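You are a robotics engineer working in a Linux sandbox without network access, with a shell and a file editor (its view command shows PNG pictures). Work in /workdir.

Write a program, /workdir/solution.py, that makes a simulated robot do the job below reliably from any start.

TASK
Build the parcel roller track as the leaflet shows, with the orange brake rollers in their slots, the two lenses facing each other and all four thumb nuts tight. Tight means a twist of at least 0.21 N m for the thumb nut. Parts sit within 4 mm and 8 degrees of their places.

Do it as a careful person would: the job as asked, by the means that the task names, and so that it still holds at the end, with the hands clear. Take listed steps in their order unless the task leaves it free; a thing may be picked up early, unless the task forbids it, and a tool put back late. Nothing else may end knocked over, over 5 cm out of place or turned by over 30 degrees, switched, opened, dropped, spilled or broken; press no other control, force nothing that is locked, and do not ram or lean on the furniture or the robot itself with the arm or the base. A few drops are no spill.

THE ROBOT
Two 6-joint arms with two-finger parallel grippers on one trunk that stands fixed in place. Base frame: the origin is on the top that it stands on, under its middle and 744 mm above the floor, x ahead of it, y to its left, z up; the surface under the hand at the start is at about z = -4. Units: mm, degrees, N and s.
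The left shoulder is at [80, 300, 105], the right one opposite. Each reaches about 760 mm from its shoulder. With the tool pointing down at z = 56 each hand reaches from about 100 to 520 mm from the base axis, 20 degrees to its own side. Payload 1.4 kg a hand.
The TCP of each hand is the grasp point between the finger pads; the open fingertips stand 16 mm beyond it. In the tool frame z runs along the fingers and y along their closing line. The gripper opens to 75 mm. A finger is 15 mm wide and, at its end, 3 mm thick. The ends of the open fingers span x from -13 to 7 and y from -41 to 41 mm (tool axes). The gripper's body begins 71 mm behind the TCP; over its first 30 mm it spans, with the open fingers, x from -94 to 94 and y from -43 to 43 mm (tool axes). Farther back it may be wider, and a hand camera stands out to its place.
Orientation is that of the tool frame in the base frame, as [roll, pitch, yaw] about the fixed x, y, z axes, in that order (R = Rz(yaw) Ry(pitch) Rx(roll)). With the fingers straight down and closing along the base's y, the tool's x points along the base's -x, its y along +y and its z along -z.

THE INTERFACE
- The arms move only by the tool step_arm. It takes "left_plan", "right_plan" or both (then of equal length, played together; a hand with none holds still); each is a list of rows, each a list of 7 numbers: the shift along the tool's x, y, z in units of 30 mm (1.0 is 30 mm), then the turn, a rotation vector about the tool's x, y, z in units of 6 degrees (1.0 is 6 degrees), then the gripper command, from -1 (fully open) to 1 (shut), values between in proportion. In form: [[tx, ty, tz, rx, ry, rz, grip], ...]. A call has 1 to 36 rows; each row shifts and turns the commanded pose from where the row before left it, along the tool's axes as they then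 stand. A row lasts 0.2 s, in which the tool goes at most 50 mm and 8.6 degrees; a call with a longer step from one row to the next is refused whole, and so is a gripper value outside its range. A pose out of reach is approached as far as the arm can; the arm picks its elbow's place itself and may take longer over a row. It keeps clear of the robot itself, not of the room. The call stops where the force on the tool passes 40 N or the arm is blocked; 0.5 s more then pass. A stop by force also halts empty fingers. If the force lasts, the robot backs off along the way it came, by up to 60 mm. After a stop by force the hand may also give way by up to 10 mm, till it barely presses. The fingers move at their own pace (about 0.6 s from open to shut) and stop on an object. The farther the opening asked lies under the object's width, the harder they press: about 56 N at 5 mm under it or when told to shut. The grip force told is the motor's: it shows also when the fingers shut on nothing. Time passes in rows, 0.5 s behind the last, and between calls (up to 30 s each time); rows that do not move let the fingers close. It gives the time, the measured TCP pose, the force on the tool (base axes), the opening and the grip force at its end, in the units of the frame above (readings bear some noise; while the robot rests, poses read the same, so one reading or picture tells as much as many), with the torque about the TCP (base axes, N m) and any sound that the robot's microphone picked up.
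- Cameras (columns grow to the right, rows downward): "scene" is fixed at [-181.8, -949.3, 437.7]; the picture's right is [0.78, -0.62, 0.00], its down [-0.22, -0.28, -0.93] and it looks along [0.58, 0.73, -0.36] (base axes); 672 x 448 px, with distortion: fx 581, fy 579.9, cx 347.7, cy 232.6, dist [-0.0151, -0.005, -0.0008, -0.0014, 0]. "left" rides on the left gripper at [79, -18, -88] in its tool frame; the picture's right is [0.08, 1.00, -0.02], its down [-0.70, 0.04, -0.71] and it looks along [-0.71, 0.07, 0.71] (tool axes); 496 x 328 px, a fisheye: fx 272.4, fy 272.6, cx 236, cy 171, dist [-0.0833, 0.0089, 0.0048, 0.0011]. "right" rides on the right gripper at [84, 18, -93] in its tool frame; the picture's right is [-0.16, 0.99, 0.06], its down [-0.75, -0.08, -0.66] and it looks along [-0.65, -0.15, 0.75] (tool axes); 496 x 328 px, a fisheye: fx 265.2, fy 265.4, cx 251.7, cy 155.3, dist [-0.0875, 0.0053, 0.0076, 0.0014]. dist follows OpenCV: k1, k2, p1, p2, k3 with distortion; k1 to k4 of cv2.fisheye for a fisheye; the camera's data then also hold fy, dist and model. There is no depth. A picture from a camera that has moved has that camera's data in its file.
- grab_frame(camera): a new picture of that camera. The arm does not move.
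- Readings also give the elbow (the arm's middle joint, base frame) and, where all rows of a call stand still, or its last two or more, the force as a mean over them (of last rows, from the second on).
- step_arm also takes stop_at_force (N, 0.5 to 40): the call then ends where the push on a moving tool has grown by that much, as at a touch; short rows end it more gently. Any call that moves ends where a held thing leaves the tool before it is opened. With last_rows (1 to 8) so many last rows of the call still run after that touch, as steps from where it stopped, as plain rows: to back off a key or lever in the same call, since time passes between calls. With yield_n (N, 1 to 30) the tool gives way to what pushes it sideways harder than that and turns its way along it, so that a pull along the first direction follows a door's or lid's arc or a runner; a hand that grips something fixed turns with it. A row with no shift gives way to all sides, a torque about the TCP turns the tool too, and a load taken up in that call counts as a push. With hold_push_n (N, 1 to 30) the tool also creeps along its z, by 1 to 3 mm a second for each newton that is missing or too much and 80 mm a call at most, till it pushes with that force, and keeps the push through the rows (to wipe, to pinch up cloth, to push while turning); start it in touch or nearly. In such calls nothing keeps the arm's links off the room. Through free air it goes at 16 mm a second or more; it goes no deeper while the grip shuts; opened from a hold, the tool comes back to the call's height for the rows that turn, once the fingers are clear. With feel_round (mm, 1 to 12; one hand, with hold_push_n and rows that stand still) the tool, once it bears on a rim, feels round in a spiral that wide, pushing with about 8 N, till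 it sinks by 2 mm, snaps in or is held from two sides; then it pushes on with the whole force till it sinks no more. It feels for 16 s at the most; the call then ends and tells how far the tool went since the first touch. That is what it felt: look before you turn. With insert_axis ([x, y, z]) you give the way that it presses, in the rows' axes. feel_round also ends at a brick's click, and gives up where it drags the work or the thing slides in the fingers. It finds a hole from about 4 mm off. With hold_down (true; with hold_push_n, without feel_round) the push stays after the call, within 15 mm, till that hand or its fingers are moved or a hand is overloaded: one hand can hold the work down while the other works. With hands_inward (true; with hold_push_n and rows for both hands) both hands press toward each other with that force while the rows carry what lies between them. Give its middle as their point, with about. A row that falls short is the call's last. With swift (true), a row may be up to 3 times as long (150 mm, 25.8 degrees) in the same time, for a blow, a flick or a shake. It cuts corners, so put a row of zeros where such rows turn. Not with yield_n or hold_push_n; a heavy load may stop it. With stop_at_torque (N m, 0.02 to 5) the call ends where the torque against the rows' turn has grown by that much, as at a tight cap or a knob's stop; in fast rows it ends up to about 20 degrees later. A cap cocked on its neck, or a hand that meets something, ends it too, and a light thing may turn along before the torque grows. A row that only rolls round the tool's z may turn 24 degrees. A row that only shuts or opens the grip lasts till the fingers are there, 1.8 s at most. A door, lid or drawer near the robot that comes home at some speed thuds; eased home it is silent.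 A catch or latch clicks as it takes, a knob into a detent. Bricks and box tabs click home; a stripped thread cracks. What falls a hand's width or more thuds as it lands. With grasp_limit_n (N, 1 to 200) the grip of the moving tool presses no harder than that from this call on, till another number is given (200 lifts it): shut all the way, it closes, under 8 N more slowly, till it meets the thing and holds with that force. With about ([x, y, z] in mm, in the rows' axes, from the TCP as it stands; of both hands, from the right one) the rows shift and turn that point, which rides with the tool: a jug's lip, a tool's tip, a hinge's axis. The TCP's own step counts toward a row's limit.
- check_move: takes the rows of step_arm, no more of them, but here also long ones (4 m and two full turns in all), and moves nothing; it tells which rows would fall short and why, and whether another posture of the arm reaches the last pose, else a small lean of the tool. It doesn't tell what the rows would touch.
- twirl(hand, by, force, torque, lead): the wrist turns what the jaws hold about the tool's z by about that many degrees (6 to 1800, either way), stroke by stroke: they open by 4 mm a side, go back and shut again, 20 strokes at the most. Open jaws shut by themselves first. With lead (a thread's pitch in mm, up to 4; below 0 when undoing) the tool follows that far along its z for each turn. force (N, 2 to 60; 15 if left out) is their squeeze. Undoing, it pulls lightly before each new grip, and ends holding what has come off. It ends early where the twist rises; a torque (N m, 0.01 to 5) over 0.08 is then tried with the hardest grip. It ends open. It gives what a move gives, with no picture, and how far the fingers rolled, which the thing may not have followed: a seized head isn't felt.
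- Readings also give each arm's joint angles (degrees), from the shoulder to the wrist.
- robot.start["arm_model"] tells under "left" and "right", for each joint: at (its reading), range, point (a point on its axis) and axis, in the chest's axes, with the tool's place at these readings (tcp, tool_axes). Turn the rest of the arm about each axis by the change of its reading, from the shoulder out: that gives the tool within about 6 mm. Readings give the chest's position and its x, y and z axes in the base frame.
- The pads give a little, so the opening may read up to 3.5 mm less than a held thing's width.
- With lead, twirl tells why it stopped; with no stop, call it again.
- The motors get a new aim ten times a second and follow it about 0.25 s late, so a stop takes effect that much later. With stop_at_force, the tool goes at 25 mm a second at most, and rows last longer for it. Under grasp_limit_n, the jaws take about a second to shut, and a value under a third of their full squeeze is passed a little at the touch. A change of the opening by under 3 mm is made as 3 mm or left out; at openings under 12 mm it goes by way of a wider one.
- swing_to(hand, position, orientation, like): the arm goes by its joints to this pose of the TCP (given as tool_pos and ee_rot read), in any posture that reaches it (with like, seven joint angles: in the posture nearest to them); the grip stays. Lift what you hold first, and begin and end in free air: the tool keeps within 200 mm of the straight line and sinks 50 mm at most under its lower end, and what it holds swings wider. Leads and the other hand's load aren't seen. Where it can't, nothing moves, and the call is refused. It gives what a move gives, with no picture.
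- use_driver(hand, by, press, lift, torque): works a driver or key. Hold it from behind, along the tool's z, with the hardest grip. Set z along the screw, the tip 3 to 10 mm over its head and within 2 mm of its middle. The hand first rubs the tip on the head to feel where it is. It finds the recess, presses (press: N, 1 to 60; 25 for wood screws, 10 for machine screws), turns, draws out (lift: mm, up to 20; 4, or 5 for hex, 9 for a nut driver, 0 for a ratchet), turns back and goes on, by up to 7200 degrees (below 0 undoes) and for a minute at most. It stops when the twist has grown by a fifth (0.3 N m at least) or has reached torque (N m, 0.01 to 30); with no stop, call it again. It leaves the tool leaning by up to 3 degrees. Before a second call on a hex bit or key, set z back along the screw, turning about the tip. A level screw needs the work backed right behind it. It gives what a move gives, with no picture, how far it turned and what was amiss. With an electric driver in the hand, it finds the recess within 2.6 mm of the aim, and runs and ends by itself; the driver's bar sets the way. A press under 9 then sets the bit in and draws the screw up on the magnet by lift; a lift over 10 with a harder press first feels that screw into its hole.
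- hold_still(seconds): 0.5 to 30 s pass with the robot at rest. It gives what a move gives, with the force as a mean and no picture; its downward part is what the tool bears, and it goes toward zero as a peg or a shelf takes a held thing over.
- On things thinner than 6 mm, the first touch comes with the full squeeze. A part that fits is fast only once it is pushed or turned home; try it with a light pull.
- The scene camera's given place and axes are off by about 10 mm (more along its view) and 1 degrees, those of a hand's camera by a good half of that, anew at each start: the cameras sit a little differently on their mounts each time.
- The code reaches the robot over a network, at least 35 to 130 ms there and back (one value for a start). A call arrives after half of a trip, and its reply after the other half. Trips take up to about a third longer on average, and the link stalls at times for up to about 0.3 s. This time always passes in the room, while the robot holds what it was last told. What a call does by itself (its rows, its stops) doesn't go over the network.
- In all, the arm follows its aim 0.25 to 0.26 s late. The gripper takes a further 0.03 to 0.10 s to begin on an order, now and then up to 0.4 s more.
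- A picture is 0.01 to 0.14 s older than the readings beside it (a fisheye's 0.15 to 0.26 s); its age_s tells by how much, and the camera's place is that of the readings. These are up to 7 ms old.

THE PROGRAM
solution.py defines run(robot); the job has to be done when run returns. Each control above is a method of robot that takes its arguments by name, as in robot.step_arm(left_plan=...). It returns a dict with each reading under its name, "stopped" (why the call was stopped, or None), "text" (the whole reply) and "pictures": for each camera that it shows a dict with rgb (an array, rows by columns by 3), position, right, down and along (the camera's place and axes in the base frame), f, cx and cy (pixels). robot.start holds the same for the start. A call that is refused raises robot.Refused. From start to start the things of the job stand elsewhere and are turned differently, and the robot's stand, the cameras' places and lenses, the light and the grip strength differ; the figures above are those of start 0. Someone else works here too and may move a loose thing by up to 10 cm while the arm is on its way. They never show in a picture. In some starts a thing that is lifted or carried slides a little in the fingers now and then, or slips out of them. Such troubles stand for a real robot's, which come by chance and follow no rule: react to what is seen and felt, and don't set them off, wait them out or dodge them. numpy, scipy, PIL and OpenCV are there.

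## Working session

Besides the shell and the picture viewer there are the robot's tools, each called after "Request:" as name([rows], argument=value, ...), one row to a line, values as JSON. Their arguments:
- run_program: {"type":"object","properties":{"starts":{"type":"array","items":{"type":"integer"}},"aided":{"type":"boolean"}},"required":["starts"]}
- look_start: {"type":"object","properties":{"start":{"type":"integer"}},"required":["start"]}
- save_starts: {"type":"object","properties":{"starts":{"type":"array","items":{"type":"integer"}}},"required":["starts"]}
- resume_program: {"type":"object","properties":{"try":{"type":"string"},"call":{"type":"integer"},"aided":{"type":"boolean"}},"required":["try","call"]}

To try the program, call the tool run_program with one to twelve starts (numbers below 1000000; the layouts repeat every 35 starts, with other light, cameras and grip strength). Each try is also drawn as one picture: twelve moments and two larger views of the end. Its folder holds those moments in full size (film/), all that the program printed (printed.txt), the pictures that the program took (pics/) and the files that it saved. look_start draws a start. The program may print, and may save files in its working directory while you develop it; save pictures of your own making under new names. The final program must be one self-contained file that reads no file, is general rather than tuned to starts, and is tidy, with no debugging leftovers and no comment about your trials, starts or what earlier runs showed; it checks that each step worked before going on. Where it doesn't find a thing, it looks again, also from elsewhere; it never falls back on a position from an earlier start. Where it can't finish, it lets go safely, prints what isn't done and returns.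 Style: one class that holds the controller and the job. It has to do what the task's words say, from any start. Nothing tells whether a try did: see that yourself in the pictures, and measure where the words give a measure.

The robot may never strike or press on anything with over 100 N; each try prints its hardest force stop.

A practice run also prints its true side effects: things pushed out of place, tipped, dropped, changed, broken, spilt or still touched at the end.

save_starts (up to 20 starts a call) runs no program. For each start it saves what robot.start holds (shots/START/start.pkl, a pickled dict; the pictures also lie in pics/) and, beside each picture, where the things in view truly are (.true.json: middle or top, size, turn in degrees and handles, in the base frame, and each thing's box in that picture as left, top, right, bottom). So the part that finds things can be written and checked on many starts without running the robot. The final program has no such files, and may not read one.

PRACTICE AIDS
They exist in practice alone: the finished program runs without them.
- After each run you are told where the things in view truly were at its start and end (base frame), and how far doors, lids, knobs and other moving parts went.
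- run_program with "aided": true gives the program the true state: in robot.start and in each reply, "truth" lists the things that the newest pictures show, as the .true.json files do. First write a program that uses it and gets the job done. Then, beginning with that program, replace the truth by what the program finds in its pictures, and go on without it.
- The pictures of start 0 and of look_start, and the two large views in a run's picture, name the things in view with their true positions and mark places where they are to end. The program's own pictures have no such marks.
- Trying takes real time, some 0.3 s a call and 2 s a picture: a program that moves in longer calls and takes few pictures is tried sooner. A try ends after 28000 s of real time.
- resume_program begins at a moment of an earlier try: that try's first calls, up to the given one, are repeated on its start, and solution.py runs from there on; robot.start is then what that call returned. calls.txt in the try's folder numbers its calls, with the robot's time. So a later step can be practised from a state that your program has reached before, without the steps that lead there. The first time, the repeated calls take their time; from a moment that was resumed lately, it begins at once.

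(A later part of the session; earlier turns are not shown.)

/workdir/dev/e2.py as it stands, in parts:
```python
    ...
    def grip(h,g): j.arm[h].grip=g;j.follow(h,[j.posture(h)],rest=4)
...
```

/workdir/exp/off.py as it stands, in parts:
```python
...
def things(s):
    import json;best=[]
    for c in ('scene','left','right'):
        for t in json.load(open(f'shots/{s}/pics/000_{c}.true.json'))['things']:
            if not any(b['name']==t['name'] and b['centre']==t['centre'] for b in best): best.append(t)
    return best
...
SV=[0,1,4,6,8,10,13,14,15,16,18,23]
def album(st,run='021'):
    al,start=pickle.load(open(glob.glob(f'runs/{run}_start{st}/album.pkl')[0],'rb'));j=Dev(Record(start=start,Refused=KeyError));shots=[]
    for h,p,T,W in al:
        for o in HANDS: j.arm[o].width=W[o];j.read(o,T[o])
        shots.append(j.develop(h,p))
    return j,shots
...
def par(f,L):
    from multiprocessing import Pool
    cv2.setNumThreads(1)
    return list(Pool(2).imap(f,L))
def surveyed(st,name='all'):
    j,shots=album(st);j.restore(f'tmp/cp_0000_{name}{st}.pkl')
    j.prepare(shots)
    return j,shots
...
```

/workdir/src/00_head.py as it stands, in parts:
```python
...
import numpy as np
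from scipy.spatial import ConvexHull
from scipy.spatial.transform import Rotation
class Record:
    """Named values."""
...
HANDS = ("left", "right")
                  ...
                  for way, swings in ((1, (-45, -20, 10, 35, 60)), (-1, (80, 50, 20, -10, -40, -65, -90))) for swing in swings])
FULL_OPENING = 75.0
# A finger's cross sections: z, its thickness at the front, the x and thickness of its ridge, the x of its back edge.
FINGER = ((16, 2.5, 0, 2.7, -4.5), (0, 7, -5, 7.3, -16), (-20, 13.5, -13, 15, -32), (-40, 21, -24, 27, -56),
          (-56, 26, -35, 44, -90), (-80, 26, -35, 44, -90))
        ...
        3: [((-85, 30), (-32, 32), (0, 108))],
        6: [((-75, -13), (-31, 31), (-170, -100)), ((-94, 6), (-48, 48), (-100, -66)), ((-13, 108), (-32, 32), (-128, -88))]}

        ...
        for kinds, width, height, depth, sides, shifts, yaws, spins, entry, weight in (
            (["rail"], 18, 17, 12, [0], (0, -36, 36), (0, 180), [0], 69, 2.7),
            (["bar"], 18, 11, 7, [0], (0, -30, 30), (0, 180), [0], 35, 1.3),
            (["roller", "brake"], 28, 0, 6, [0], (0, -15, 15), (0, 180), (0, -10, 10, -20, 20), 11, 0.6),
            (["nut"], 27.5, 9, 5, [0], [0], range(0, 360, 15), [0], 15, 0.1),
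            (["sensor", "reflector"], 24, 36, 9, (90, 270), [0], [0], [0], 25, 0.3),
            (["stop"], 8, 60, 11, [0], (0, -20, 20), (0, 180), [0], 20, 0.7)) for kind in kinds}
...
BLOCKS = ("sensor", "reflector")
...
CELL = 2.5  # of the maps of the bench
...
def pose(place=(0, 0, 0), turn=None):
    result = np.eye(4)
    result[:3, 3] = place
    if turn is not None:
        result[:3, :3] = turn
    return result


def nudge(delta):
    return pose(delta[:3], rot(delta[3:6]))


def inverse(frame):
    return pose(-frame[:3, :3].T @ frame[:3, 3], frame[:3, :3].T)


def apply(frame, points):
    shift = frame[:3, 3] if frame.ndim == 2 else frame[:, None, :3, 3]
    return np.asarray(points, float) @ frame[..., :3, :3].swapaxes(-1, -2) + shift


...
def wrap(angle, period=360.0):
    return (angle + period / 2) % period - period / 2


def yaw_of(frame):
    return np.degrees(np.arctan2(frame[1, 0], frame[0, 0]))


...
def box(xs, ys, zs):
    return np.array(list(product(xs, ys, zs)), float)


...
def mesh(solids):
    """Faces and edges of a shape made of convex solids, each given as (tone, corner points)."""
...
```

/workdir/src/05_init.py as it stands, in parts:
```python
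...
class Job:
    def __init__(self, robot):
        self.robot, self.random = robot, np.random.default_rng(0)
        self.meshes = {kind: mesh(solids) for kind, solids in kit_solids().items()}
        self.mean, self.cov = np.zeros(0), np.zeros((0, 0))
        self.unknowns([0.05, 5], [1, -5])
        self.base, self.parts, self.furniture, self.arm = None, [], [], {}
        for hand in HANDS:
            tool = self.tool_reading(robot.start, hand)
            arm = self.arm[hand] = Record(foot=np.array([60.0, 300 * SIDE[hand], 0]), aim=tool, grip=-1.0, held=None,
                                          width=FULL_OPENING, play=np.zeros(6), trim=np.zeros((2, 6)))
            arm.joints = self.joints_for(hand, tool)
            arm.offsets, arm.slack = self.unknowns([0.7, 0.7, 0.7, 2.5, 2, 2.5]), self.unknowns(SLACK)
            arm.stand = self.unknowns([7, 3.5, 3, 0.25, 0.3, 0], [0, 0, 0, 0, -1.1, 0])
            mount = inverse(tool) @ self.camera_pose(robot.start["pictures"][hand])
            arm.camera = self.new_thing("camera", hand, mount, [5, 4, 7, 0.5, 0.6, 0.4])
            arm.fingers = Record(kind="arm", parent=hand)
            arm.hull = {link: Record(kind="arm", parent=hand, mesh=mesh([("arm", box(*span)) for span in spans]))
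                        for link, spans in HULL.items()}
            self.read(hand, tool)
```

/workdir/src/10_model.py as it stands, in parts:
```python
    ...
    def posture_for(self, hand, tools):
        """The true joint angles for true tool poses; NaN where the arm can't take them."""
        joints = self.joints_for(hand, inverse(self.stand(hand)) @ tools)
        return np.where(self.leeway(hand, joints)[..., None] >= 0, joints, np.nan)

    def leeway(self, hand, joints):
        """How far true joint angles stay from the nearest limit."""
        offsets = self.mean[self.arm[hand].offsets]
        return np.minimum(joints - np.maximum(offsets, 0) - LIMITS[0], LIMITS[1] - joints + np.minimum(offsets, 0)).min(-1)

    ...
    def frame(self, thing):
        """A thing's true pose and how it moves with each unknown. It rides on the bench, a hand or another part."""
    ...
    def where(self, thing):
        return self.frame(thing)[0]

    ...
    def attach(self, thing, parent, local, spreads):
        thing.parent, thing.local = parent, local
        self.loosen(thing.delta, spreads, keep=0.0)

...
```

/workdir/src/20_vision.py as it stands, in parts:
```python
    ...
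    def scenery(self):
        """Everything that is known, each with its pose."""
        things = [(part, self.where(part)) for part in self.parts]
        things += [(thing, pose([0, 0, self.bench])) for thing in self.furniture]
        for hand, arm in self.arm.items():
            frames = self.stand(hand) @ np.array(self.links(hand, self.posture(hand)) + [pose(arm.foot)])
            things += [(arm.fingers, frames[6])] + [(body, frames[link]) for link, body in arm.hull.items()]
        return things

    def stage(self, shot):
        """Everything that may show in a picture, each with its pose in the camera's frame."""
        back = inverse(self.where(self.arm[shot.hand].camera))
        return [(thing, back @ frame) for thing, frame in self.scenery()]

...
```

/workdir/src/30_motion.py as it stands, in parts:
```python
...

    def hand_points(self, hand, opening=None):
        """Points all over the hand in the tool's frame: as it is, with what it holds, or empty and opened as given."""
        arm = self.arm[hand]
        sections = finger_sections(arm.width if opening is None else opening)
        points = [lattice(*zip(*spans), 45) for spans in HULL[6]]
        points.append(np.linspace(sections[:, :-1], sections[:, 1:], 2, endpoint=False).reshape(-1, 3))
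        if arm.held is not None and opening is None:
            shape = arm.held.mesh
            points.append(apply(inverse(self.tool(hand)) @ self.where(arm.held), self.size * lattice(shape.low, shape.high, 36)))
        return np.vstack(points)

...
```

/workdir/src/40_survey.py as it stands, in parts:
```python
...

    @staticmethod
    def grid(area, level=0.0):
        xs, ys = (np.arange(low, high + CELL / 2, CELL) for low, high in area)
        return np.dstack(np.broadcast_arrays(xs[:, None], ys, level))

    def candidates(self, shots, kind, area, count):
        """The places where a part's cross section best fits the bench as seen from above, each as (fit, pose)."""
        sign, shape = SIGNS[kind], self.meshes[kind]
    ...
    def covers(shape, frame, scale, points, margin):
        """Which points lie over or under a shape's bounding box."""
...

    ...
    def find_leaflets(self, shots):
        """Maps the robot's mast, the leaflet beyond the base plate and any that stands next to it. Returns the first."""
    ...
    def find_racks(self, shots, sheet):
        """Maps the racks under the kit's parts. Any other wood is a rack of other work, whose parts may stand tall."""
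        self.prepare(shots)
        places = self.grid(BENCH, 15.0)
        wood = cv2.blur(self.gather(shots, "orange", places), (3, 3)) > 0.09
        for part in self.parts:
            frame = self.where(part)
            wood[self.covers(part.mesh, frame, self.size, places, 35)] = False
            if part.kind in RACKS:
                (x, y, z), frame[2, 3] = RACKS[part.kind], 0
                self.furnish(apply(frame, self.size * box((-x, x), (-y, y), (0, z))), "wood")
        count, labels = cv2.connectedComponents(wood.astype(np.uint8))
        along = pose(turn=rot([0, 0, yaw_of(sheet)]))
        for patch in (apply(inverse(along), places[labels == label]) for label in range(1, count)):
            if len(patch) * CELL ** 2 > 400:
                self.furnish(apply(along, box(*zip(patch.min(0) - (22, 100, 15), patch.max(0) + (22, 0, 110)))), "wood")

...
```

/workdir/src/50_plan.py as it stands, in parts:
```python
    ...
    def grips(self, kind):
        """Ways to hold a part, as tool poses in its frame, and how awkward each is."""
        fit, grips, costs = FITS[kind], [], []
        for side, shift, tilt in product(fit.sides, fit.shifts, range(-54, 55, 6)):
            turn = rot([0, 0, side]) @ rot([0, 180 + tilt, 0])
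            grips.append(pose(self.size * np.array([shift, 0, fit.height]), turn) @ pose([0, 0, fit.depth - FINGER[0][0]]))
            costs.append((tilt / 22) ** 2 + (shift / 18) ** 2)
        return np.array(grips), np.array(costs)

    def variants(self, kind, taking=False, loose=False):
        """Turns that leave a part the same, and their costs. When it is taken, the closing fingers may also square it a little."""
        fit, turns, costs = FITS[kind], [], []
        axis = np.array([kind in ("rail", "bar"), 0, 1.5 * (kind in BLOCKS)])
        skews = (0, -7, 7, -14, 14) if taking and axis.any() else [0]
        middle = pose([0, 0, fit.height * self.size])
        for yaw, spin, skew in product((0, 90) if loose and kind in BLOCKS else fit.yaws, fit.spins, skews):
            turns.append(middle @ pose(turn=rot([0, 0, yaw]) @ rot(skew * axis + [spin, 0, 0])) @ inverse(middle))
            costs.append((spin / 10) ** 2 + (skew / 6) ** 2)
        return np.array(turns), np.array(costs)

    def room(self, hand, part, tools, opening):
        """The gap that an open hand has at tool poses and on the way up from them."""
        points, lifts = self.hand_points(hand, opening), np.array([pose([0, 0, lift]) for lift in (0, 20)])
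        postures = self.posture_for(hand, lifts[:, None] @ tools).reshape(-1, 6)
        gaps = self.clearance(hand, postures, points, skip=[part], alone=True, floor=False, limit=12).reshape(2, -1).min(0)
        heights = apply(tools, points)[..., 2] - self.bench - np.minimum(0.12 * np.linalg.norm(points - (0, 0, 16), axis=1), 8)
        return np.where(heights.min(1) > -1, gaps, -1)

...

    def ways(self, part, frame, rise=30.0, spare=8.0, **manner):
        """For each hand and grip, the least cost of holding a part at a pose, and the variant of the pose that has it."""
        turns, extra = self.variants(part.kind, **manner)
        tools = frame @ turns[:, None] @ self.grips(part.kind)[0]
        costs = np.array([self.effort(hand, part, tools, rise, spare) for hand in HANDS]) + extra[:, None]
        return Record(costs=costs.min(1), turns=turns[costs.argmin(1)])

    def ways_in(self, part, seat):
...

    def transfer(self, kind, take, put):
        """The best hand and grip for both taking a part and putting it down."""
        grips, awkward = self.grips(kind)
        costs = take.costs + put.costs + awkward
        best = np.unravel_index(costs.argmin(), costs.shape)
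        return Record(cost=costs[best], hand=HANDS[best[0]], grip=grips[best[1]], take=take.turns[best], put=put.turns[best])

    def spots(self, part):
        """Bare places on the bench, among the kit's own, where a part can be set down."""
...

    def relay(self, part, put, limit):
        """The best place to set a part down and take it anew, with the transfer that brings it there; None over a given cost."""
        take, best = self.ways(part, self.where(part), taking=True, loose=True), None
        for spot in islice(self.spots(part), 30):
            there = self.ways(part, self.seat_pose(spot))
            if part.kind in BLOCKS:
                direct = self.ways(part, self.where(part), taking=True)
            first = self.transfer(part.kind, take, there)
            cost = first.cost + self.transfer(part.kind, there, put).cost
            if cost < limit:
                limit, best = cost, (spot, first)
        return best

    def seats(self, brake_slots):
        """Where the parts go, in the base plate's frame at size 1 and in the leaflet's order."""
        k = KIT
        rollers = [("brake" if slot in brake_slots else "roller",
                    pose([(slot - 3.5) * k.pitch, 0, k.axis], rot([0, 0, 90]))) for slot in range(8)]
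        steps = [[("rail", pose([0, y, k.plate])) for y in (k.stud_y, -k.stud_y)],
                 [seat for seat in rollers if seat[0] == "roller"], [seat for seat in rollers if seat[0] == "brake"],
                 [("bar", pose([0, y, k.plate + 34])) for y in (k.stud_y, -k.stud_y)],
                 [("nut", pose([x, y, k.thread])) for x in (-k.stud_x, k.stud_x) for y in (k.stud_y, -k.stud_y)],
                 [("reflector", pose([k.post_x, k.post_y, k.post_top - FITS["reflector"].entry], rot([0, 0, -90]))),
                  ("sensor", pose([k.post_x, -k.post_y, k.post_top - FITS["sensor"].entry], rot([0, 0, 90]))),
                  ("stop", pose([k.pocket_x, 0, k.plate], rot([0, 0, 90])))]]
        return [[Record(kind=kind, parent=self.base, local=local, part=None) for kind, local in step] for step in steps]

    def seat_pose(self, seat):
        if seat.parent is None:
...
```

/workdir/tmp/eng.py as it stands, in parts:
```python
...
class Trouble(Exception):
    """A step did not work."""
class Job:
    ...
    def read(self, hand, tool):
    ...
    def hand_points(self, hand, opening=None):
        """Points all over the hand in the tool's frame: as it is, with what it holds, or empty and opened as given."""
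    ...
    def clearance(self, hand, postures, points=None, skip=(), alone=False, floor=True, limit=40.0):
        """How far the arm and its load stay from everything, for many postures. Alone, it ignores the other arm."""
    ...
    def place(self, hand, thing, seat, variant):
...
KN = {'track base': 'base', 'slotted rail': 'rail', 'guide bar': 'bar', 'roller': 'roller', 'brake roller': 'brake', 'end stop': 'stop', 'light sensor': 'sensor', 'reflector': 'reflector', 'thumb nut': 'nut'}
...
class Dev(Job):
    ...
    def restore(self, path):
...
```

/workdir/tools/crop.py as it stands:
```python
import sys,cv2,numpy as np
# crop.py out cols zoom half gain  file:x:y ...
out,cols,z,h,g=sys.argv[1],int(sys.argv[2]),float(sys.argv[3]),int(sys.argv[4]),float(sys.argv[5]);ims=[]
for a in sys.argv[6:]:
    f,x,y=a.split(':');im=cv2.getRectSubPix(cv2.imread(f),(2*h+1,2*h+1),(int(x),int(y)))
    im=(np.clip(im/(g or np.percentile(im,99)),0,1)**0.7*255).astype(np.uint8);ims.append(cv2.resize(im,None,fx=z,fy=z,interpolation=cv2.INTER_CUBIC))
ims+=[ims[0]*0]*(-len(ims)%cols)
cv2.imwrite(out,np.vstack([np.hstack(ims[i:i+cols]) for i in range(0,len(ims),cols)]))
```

```bash
cd /workdir; python3 - <<'E'
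s=open('src/50_plan.py').read()
s=s.replace(", loose=False","").replace(", loose=True","").replace("(0, 90) if loose and kind in BLOCKS else fit.yaws","fit.yaws").replace("spare=8.0, **manner","spare=8.0, taking=False").replace("self.variants(part.kind, **manner)","self.variants(part.kind, taking)")
a=s.index("    def relay");b=s.index("    def seats")
s=s[:a]+'''    def relay(self, part, take, put, limit):
        """The move to the best place for setting a part down and taking it anew; None if all cost more than a limit."""
        best = None
        for number, spot in enumerate(islice(self.spots(part), 60)):
            there = self.ways(part, self.seat_pose(spot))
            move = self.transfer(part, spot, take, there)
            cost = move.cost + self.transfer(part, None, there, put).cost
            if cost < limit:
                limit, best = cost, move
                best.total = cost  # DEV
            if best and number > 20:
                break
        return best

    def next_move(self, seats):
        """Shares out the loose parts among seats of one kind. Returns the easiest move, which may end at a relay place."""
        parts = self.loose(seats[0].kind)
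        takes = [self.ways(part, self.where(part), taking=True) for part in parts]
        puts = [self.ways_in(parts[0], seat) for seat in seats]
        moves = [[self.transfer(part, seat, take, put) for seat, put in zip(seats, puts)] for part, take in zip(parts, takes)]
        costs = np.minimum([[move.cost for move in row] for row in moves], 30)
        row, column = min(zip(*linear_sum_assignment(costs ** 2)), key=lambda pair: costs[pair])
        move = moves[row][column]
        if move.cost > 16:
            move = self.relay(move.part, takes[row], puts[column], move.cost - 6) or move
        if np.isinf(move.cost):
            raise Trouble(f"no hand can bring the {move.part.kind} to its place")
        return move

    def loose(self, kind):
        return [part for part in self.parts if part.kind == kind and part.parent is None]

'''+s[b:]
s=s.replace("def transfer(self, kind, take, put)","def transfer(self, part, seat, take, put)").replace("grips, awkward = self.grips(kind)","grips, awkward = self.grips(part.kind)").replace("""Record(cost=costs[best], hand=HANDS[best[0]], grip=grips[best[1]], take=take.turns[best], put=put.turns[best])""","""Record(part=part, seat=seat, cost=costs[best], hand=HANDS[best[0]], grip=grips[best[1]], take=take.turns[best],
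                      put=put.turns[best])""")
open('src/50_plan.py','w').write(s)
s=open('src/00_head.py').read()
s=s.replace("(90, 270), [0]","(0, 90, 180, 270), [0]").replace("from scipy.spatial import","from scipy.optimize import linear_sum_assignment\nfrom scipy.spatial import")
open('src/00_head.py','w').write(s)
E
cat > exp/t16.py <<'E'
from off import *
def f(st):
    j,shots=surveyed(st);j.say=lambda*a:0;j.find_racks(shots,j.find_leaflets(shots));t0=time.time();out=[]
    j.extent=np.array([j.where(p)[:2,3] for p in j.parts]+[a.foot[:2] for a in j.arm.values()])
    for step in j.seats((4,6)):
        o=[]
        while step:
            try: m=j.next_move([s for s in step if s.kind==step[0].kind])
            except Trouble: o.append('XXX');step.pop(0);continue
            t=np.degrees(np.arccos(-m.grip[2,2]));o.append(f'{m.hand[0]}{m.cost:.0f}'+(f'/{t:.0f}' if t>20 else '')+('' if m.seat.parent else '>'));j.attach(m.part,m.seat.parent,m.seat.local,[0]*6)
            if m.seat.parent: step.remove(m.seat)
        out.append(' '.join(o))
    T=things(st);L=[(p.sides.round(1),[round(wrap(t['yaw']+(90 if p.kind=='sensor' else -90)-y)/90)%4 for t in T if KN[t['name']]==p.kind]) for p,y in [(p,yaw_of(k.where(p))) for k in [surveyed(st)[0]] for p in k.parts if p.kind in BLOCKS]] if 'lens' in sys.argv else ''
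    print(f'{st:2d}',' | '.join(out),round(time.time()-t0),*[f'{a}{b}' for a,b in L],flush=True)
par(f,SV)
E
OMP_NUM_THREADS=1 python3 exp/t16.py lens
```

```text
 1 l3 r3 | l2 r2 r2 r2 l6 r6 | l6 l7 | l5 r5 | l2 r2 r2 l3 | l2/24> l2 l1> r2 r2 27 [ 0.   0.  -0.1  0. ][0] [ 0.   0.  -1.1  0. ][1]
 0 r4 l4 | r2 r3 r3 l3 r7 l8 | l9 l10 | l6 r6 | l2 r9/36 XXX XXX | l3> l2 l5 r2 36 [ 0.  -0.2  0.  -0.9][2] [ 0.  -0.7 -0.5  0. ][3]
 4 r3 l4 | r2 r2 r2 r2 l5 l7 | r8 l9 | r4 l6/24 | l2 r3 l3/24 r3 | l6 r2 r6 15 [-0.6  0.   0.  -0.1][2] [-0.   0.  -0.7  0. ][3]
 6 l4 r4 | l3 l3 r3 r3 r7 r8 | l8 l8 | l6 r7 | l2 r2 l3 r4/24 | l13/36 l7 r1 17 [ 0.   0.  -1.1 -0.1][1] [-0.1  0.  -0.1 -0.2][1]
 8 l3 r3 | r2 r2 l2 r2 r6 l6 | l7 l9 | r5 l6 | l2 r2 l2 r3/24 | l2 l12/36 r1 18 [ 0.   0.  -0.9  0.1][3] [ 0.   0.  -0.1 -0.3][0]
10 l4 r4 | l2 r2 r2 r3 l6 r7 | l6 l7 | l4 r20 | l2 l3/24 r6/36 XXX | l2 r3/24 r2 31 [-0.7 -0.   0.   0.4][3] [ 0.  -0.2 -0.3  0.4][]
13 l3 r5 | l2 r2 r3 r4 l6 l8 | l7 l7 | l5 r6 | r2 l2 l5 r5/24 | l2 l3 r3 22 [0. 0. 0. 0.][1] [ 0.   0.  -0.1  0. ][3]
14 l3 r4 | l2 r2 r2 r3 l6 r7 | l6 l7 | r5 l6 | r2 r2 XXX XXX | l10 l2 r2 39 [-0.1 -0.   0.4  0. ][2] [ 0.   0.  -0.6  0. ][1]
15 r3 l5/24 | r2 r2 r2 l3 r6 l8 | r9 l2> r5 | r5 r7/24 | r2 r2 r2 XXX | r2 l2 r1 39 [ 0.   0.  -0.4  0. ][1] [ 0.   0.   0.1 -0. ][2]
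16 r3 l3 | l2 r2 r2 r3 r6 l7 | l6 l8 | l4 r5 | l2 r2 l3 r3 | l16/24 l4 r1 23 [ 0.   0.   0.6 -0. ][2] [-0.1 -0.4  0.   1. ][3]
18 l3 l4 | l2 l3 l4 r4 l6 l6 | l6 l6 | l4 l6 | l2 r2 l4 r4/24 | l6/30 l2 XXX 21 [ 0.   0.   0.  -0.2][1] [ 0.   0.  -0.3  0. ][0]
23 r4 l7 | r2 r2 l2 l3 r5 r9 | l6 l7 | r4 XXX | r1 l1 XXX XXX | XXX l2 r1 39 [ 0.  -0.1 -0.1 -0.3][0] [ 0.  -0.   1.3  0. ][2]
```

```bash
cd /workdir; python3 - <<'E'
s=open('exp/t16.py').read()
s=s.replace("except Trouble: o.append('XXX');","""except Trouble:
                k=step[0].kind;print(st,k,[(j.where(p)[:2,3].round().tolist(),j.ways(p,j.where(p),taking=True).costs.min(1)) for p in j.loose(k)],'put',j.ways_in(j.loose(k)[0],step[0]).costs.min(1))
                o.append('XXX');""").replace("par(f,SV)","par(f,[int(a) for a in sys.argv[1:] if a.isdigit()] or SV)")
open('exp/t16.py','w').write(s)
E
OMP_NUM_THREADS=1 python3 exp/t16.py 0 10 14 15 18 23 | sed 's/array//g'
```

```text
10 nut [([768.0, -140.0], ([inf, inf]))] put [1.41 1.73]
10 l4 r4 | l2 r2 r2 r3 l6 r7 | l6 l7 | l4 r20 | l2 l3/24 r6/36 XXX | l2 r3/24 r2 31
0 nut [([673.0, -413.0], ([inf, inf])), ([625.0, 435.0], ([inf, inf]))] put [1.58 1.58]
0 nut [([673.0, -413.0], ([inf, inf])), ([625.0, 435.0], ([inf, inf]))] put [1.58 1.84]
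 0 r4 l4 | r2 r3 r3 l3 r7 l8 | l9 l10 | l6 r6 | l2 r9/36 XXX XXX | l3> l2 l5 r2 31
14 nut [([665.0, 117.0], ([inf, inf])), ([751.0, 351.0], ([inf, inf]))] put [1.72 1.37]
14 nut [([665.0, 117.0], ([inf, inf])), ([751.0, 351.0], ([inf, inf]))] put [1.54 1.37]
14 l3 r4 | l2 r2 r2 r3 l6 r7 | l6 l7 | r5 l6 | r2 r2 XXX XXX | l10 l2 r2 32
15 nut [([622.0, 238.0], ([inf, inf]))] put [2.6  4.28]
15 r3 l5/24 | r2 r2 r2 l3 r6 l8 | r9 l2> r5 | r5 r7/24 | r2 r2 r2 XXX | r2 l2 r1 37
18 stop [([343.0, -228.0], ([inf, inf]))] put [0.35 0.35]
18 l3 l4 | l2 l3 l4 r4 l6 l6 | l6 l6 | l4 l6 | l2 r2 l4 r4/24 | l6/30 l2 XXX 21
23 bar [([576.0, 181.0], ([inf, inf]))] put [3.38 3.83]
23 nut [([671.0, 250.0], ([inf, inf])), ([623.0, 405.0], ([inf, inf]))] put [1.73 1.36]
23 nut [([671.0, 250.0], ([inf, inf])), ([623.0, 405.0], ([inf, inf]))] put [1.36 1.36]
23 reflector [([665.0, 343.0], ([0.36,  inf]))] put [inf inf]
23 r4 l7 | r2 r2 l2 l3 r5 r9 | l6 l7 | r4 XXX | r1 l1 XXX XXX | XXX l2 r1 42
```

```bash
cd /workdir; cat > exp/t17.py <<'E'
from off import *
j,shots=surveyed(15);p=max(j.loose('nut'),key=lambda p:j.where(p)[0,3]);h='left';print(j.where(p)[:3,3],j.mean[j.arm[h].offsets],j.mean[j.arm[h].stand])
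T=j.where(p)@j.variants('nut')[0][:,None]@j.grips('nut')[0];Q=j.posture_for(h,T);L=j.leeway(h,Q);L2=j.leeway(h,j.posture_for(h,pose([0,0,30])@T))
for a,b in zip(*np.nonzero(L>0)):
    P=j.hand_points(h,36);print(a*15,b*6-54,Q[a,b],round(L2[a,b],1),j.room(h,p,T[a,b][None],36) if L2[a,b]>0 else '',j.clearance(h,Q[a,b][None],P,skip=[p],alone=True,floor=False,limit=12),(apply(T[a,b],P)[:,2]-j.bench).min().round(1))
E
OMP_NUM_THREADS=1 python3 exp/t17.py | head -30
python3 tools/crop.py tmp/b.png 4 5 45 150 start0/pics/000_scene.png:370:165 start0/pics/000_scene.png:195:115 shots/1/pics/000_scene.png:370:165 shots/2/pics/000_scene.png:370:165; ls runs/016_start28/film | head -30
```

```text
[621.52 237.94  -1.96] [-0.15 -0.1   0.22  3.09  0.7  -2.7 ] [-1.85 -4.05 -0.11 -0.04 -1.38  0.  ]
0 -54 [-7.37 37.4  98.34 -8.13 -5.88 -4.46] 68.4 [-1.] [2.52] -20.4
0 -48 [-7.13 39.52 90.22  3.86 -5.2  -4.88] 60.9 [-1.] [5.22] -5.2
0 -42 [-6.89 42.86 80.73 15.99 -4.51 -5.21] 50.7 [-1.] [-7.33] 0.1
0 -36 [-6.65 47.57 69.45 28.55 -3.81 -5.45] 38.5 [-1.] [-5.37] 0.3
0 -30 [-6.42 54.16 55.17 42.2  -3.11 -5.62] 22.4 [-1.] [7.2] 0.7
0 -24 [-6.19 65.29 32.35 59.87 -2.42 -5.7 ] nan  [12.] 1.2
15 -54 [-11.06  39.18  94.5   -3.3  -20.67 -16.22] 53.6 [-1.] [-3.13] -20.4
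15 -48 [-10.24  41.32  86.49   8.47 -18.33 -17.66] 56.0 [-1.] [-1.51] -5.2
15 -42 [ -9.42  44.64  77.13  20.28 -15.92 -18.77] 46.9 [-1.] [-5.09] 0.1
15 -36 [ -8.61  49.33  65.94  32.47 -13.48 -19.57] 34.7 [-1.] [-5.37] 0.3
15 -30 [ -7.82  55.97  51.56  45.83 -11.05 -20.09] 18.1 [-1.] [7.2] 0.7
30 -54 [-14.11  43.22  85.87   7.74 -34.06 -29.92] 40.3 [-1.] [-3.13] -20.4
30 -48 [-12.87  45.41  78.05  18.84 -30.16 -32.03] 44.2 [-1.] [-1.51] -5.2
30 -42 [-11.59  48.73  68.9   29.83 -26.18 -33.55] 38.2 [-1.] [-0.09] 0.1
30 -36 [-10.31  53.42  57.79  41.2  -22.17 -34.57] 25.7 [-1.] [0.64] 0.3
30 -30 [ -9.05  60.41  42.71  54.11 -18.2  -35.16] 6.3 [-1.] [7.29] 0.7
45 -54 [-16.28  50.53  70.51  27.   -44.9  -47.27] 29.4 [-1.] [-3.13] -20.4
45 -48 [-14.78  52.86  62.93  36.47 -39.68 -49.15] 32.0 [-1.] [1.99] -5.2
45 -42 [-13.21  56.27  53.88  45.91 -34.42 -50.31] 21.5 [-1.] [-2.38] 0.1
45 -36 [-11.61  61.39  41.98  56.24 -29.17 -50.93] 5.6 [-1.] [5.86] 0.3
60 -54 [-17.48  65.93  39.37  59.54 -51.81 -69.46] 4.0 [-1.] [-2.58] -20.4
60 -48 [-15.88  69.54  29.59  67.14 -45.79 -69.51] nan  [3.1] -5.2
105 48 [ 10.56  76.15  30.78  69.53  47.51 -96.59] nan  [12.] -13.3
105 54 [ 11.44  76.53  33.94  66.01  53.53 -96.  ] 2.8 [-1.] [12.] -24.6
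240 30 [-18.45  72.62  27.47  74.66 -28.94 103.23] nan  [8.83] 2.2
240 36 [-19.85  69.91  36.03  68.11 -34.93 102.42] 0.7 [0.58] [0.58] 2.1
240 42 [-21.1   68.94  41.42  63.06 -40.93 101.82] 9.6 [-1.] [0.61] -1.6
240 48 [-22.18  68.86  45.34  58.57 -46.94 101.5 ] 10.8 [-1.] [4.25] -13.3
240 54 [-23.08  69.36  48.37  54.24 -52.93 101.55] 10.7 [-1.] [-6.19] -24.6
00_0s.png
01_32s.png
02_52s.png
03_76s.png
04_105s.png
05_126s.png
06_160s.png
07_192s.png
08_242s.png
09_301s.png
10_354s.png
11_423s.png
```

View /workdir/tmp/b.png

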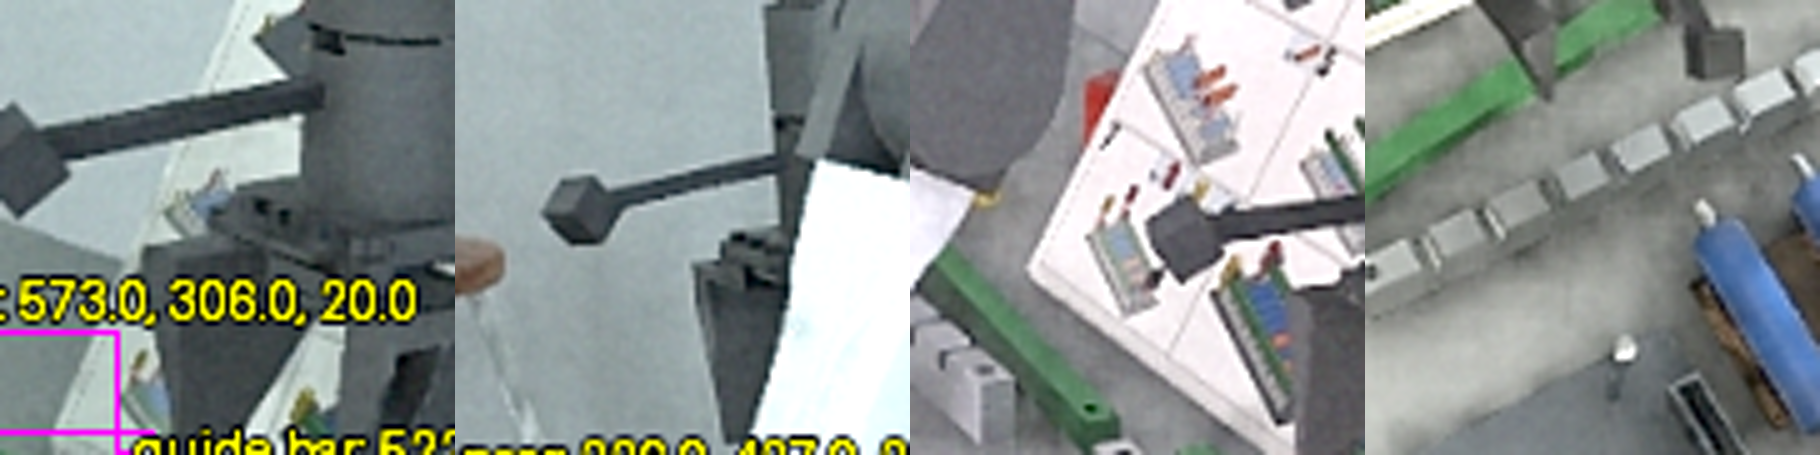

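```bash
cd /workdir; python3 - <<'E'
s=open('src/00_head.py').read()
s=s.replace(", ((-94, 6), (-48, 48), (-100, -66)), ((-13, 108), (-32, 32), (-128, -88))]}",", ((-94, 6), (-48, 48), (-100, -66))]}")
s=s.replace("(0, -36, 36), (0, 180)","(0, -36, 36, -72, 72), (0, 180)").replace("(0, -30, 30), (0, 180)","range(-90, 91, 30), (0, 180)").replace("27.5, 9, 5","27.5, 11, 5")
s=s.replace("FULL_OPENING = 75.0\n","FULL_OPENING = 75.0\nTILTS = np.r_[-54:-42:3, -42:42:6, 42:55:3]  # of the fingers against a part's upright\n")
open('src/00_head.py','w').write(s)
s=open('src/05_init.py').read()
s=s.replace("""            self.read(hand, tool)""","""            arm.hull[7] = Record(kind="arm", parent=hand, mesh=mesh([("arm", self.camera_points(mount))]))
            self.read(hand, tool)""")
open('src/05_init.py','w').write(s)
s=open('src/20_vision.py').read()
s=s.replace("[(body, frames[link]) for","[(body, frames[min(link, 6)]) for")
s=s.replace("""        return [(thing, back @ frame) for thing, frame in self.scenery()]""","""        return [(thing, back @ frame) for thing, frame in self.scenery() if thing is not self.arm[shot.hand].hull[7]]""")
open('src/20_vision.py','w').write(s)
s=open('src/30_motion.py').read()
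s=s.replace('''    def hand_points(''','''    @staticmethod
    def camera_points(mount):
        """Points round a hand's camera and along its stalk, in the tool's frame."""
        housing = apply(mount, box((-13, 13), (-13, 13), (-27, 0)))
        return np.vstack([housing, np.linspace(housing.mean(0), (-13, 0, -122), 5)])

    def hand_points(''').replace("""        points.append(np.linspace(sections""","""        points.append(self.camera_points(arm.camera.local @ nudge(self.mean[arm.camera.delta])))
        points.append(np.linspace(sections""")
open('src/30_motion.py','w').write(s)
s=open('src/50_plan.py').read()
s=s.replace("range(-54, 55, 6)","TILTS").replace("np.minimum(0.12 * np.linalg.norm(points - (0, 0, 16), axis=1), 8)","np.interp(points[:, 2], (-60, 16), (5, 0.5))").replace("heights.min(1) > -1","heights.min(1) > 0")
s=s.replace('kind in ("rail", "bar"), 0, 1.5','kind in ("rail", "bar", "nut"), 0, 1.5').replace("(shift / 18) ** 2","abs(shift) / 9")
open('src/50_plan.py','w').write(s)
s=open('src/40_survey.py').read()
s=s.replace("""            wood[self.covers(part.mesh, frame, self.size, places, 35)] = False
""","""            wood[self.covers(part.mesh, frame, self.size, places, 35)] = False
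            apart[self.covers(part.mesh, frame, self.size, places, 60)] = False
""").replace("""> 0.09
""","""> 0.09
        apart = wood.copy()
""").replace("""        for patch in (apply(inverse(along), places[labels == label]) for label in range(1, count)):
            if len(patch) * CELL ** 2 > 400:
""","""        for label in range(1, count):
            patch = apply(inverse(along), places[labels == label])
            if apart[labels == label].sum() * CELL ** 2 > 300:
""")
open('src/40_survey.py','w').write(s)
s=open('exp/off.py').read()
s=s.replace("j,shots=album(st);j.restore(f'tmp/cp_0000_{name}{st}.pkl')","j,shots=album(st);H={h:j.arm[h].hull for h in HANDS};j.restore(f'tmp/cp_0000_{name}{st}.pkl')\n    for h in HANDS:j.arm[h].hull=H[h]")
open('exp/off.py','w').write(s)
E
OMP_NUM_THREADS=1 python3 exp/t16.py 0 10 14 15 18 23 | sed 's/array//g'
```

```text
 0 r4 l4 | r2 r3 r3 l3 r7 l8 | l9 l10 | l6 r6 | l2 r4/30 l5/36 r6/42 | l2> l3 l5 r2 27
10 nut [([768.0, -140.0], ([inf, inf]))] put [1.41 1.64]
10 l4 r4 | l2 r2 r2 r3 l6 r7 | l7 l7 | l5 r11 | l2 l3/24 r4/30 XXX | l2 r3/24 r2 35
14 nut [([751.0, 351.0], ([inf, inf]))] put [1.63 1.37]
14 l3 r4 | l2 r2 r2 r3 l6 r7 | l6 l7 | r5 l6 | r2 r3/24 l6/45 XXX | l10 l2 r2 32
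15 r3 l5/24 | r2 r2 r2 l3 r6 l8 | r9 l2> r5 | r5 r7/24 | r2 r2 r3 l4/30 | r2 l2 r1 30
23 reflector [([665.0, 343.0], ([0.35,  inf]))] put [inf inf]
23 r4 l7 | r2 r2 l2 l3 r5 r9 | l6 l7 | r5 l11 | r2 l3 l4/30 l6/42 | XXX l2 r1 21
18 l3 l4 | l2 l3 l4 r4 l6 l6 | l6 l6 | l4 l6 | r2 l3 l3/24 r4/30 | l6/30 l2 r2 26
```

```bash
cd /workdir; cat > exp/t17.py <<'E'
from off import *
j,shots=surveyed(23);j.say=lambda*a:0;j.find_racks(shots,j.find_leaflets(shots));S=j.seats((4,6))
for st in S[:5]:
    for s in st: j.attach(j.loose(s.kind)[0],j.base,s.local,[0]*6)
p=j.loose('reflector')[0];T=j.seat_pose(S[5][0])@j.grips('reflector')[0];n=len(TILTS)
for h in HANDS:
  Q=j.posture_for(h,T);L=j.leeway(h,Q);L2=j.leeway(h,j.posture_for(h,pose([0,0,40])@T))
  for a in np.flatnonzero(L>0):
    if a//n%2 and abs(TILTS[a%n])<31:P=j.hand_points(h,24*j.size+3);print(h,a//n*90,TILTS[a%n],Q[a].round(),round(L2[a],1),j.clearance(h,Q[a][None],P,skip=[p],alone=True,floor=False,limit=12))
E
OMP_NUM_THREADS=1 python3 exp/t17.py | head -30
```

```text
left 90 -30 [-8. 36. 70. 80. 30. 98.] nan [7.56]
left 90 -24 [-10.  34.  71.  78.  24.  95.] nan [8.19]
left 90 -18 [-13.  34.  71.  77.  19.  92.] nan [8.35]
left 90 -12 [-15.  33.  72.  76.  13.  89.] nan [7.44]
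left 90 -6 [-18.  33.  72.  76.   7.  87.] nan [6.66]
left 90 0 [-20.  34.  72.  75.   1.  84.] nan [6.01]
left 90 6 [-23.  35.  72.  75.  -5.  82.] nan [4.82]
left 90 12 [-25.  36.  72.  76. -11.  79.] nan [2.06]
left 90 18 [-27.  37.  71.  76. -17.  77.] nan [0.05]
left 90 24 [-29.  39.  71.  77. -22.  74.] nan [-0.05]
left 90 30 [-31.  42.  70.  79. -28.  71.] nan [-0.11]
left 270 -30 [-21.  35.  70.  79. -29. -97.] nan [6.81]
left 270 -24 [-18.  34.  71.  78. -23. -94.] nan [7.78]
left 270 -18 [-16.  33.  72.  77. -17. -91.] nan [8.88]
left 270 -12 [-13.  33.  72.  76. -11. -89.] nan [8.83]
left 270 -6 [-11.  33.  72.  75.  -5. -86.] nan [8.61]
left 270 0 [ -8.  34.  72.  75.   0. -84.] nan [8.46]
left 270 6 [ -6.  35.  72.  76.   6. -81.] nan [7.56]
left 270 12 [ -3.  36.  71.  76.  12. -79.] nan [6.75]
left 270 18 [ -1.  38.  71.  77.  18. -76.] nan [6.05]
left 270 24 [  1.  40.  70.  78.  23. -73.] nan [5.45]
left 270 30 [  2.  42.  69.  80.  29. -70.] nan [4.97]
```

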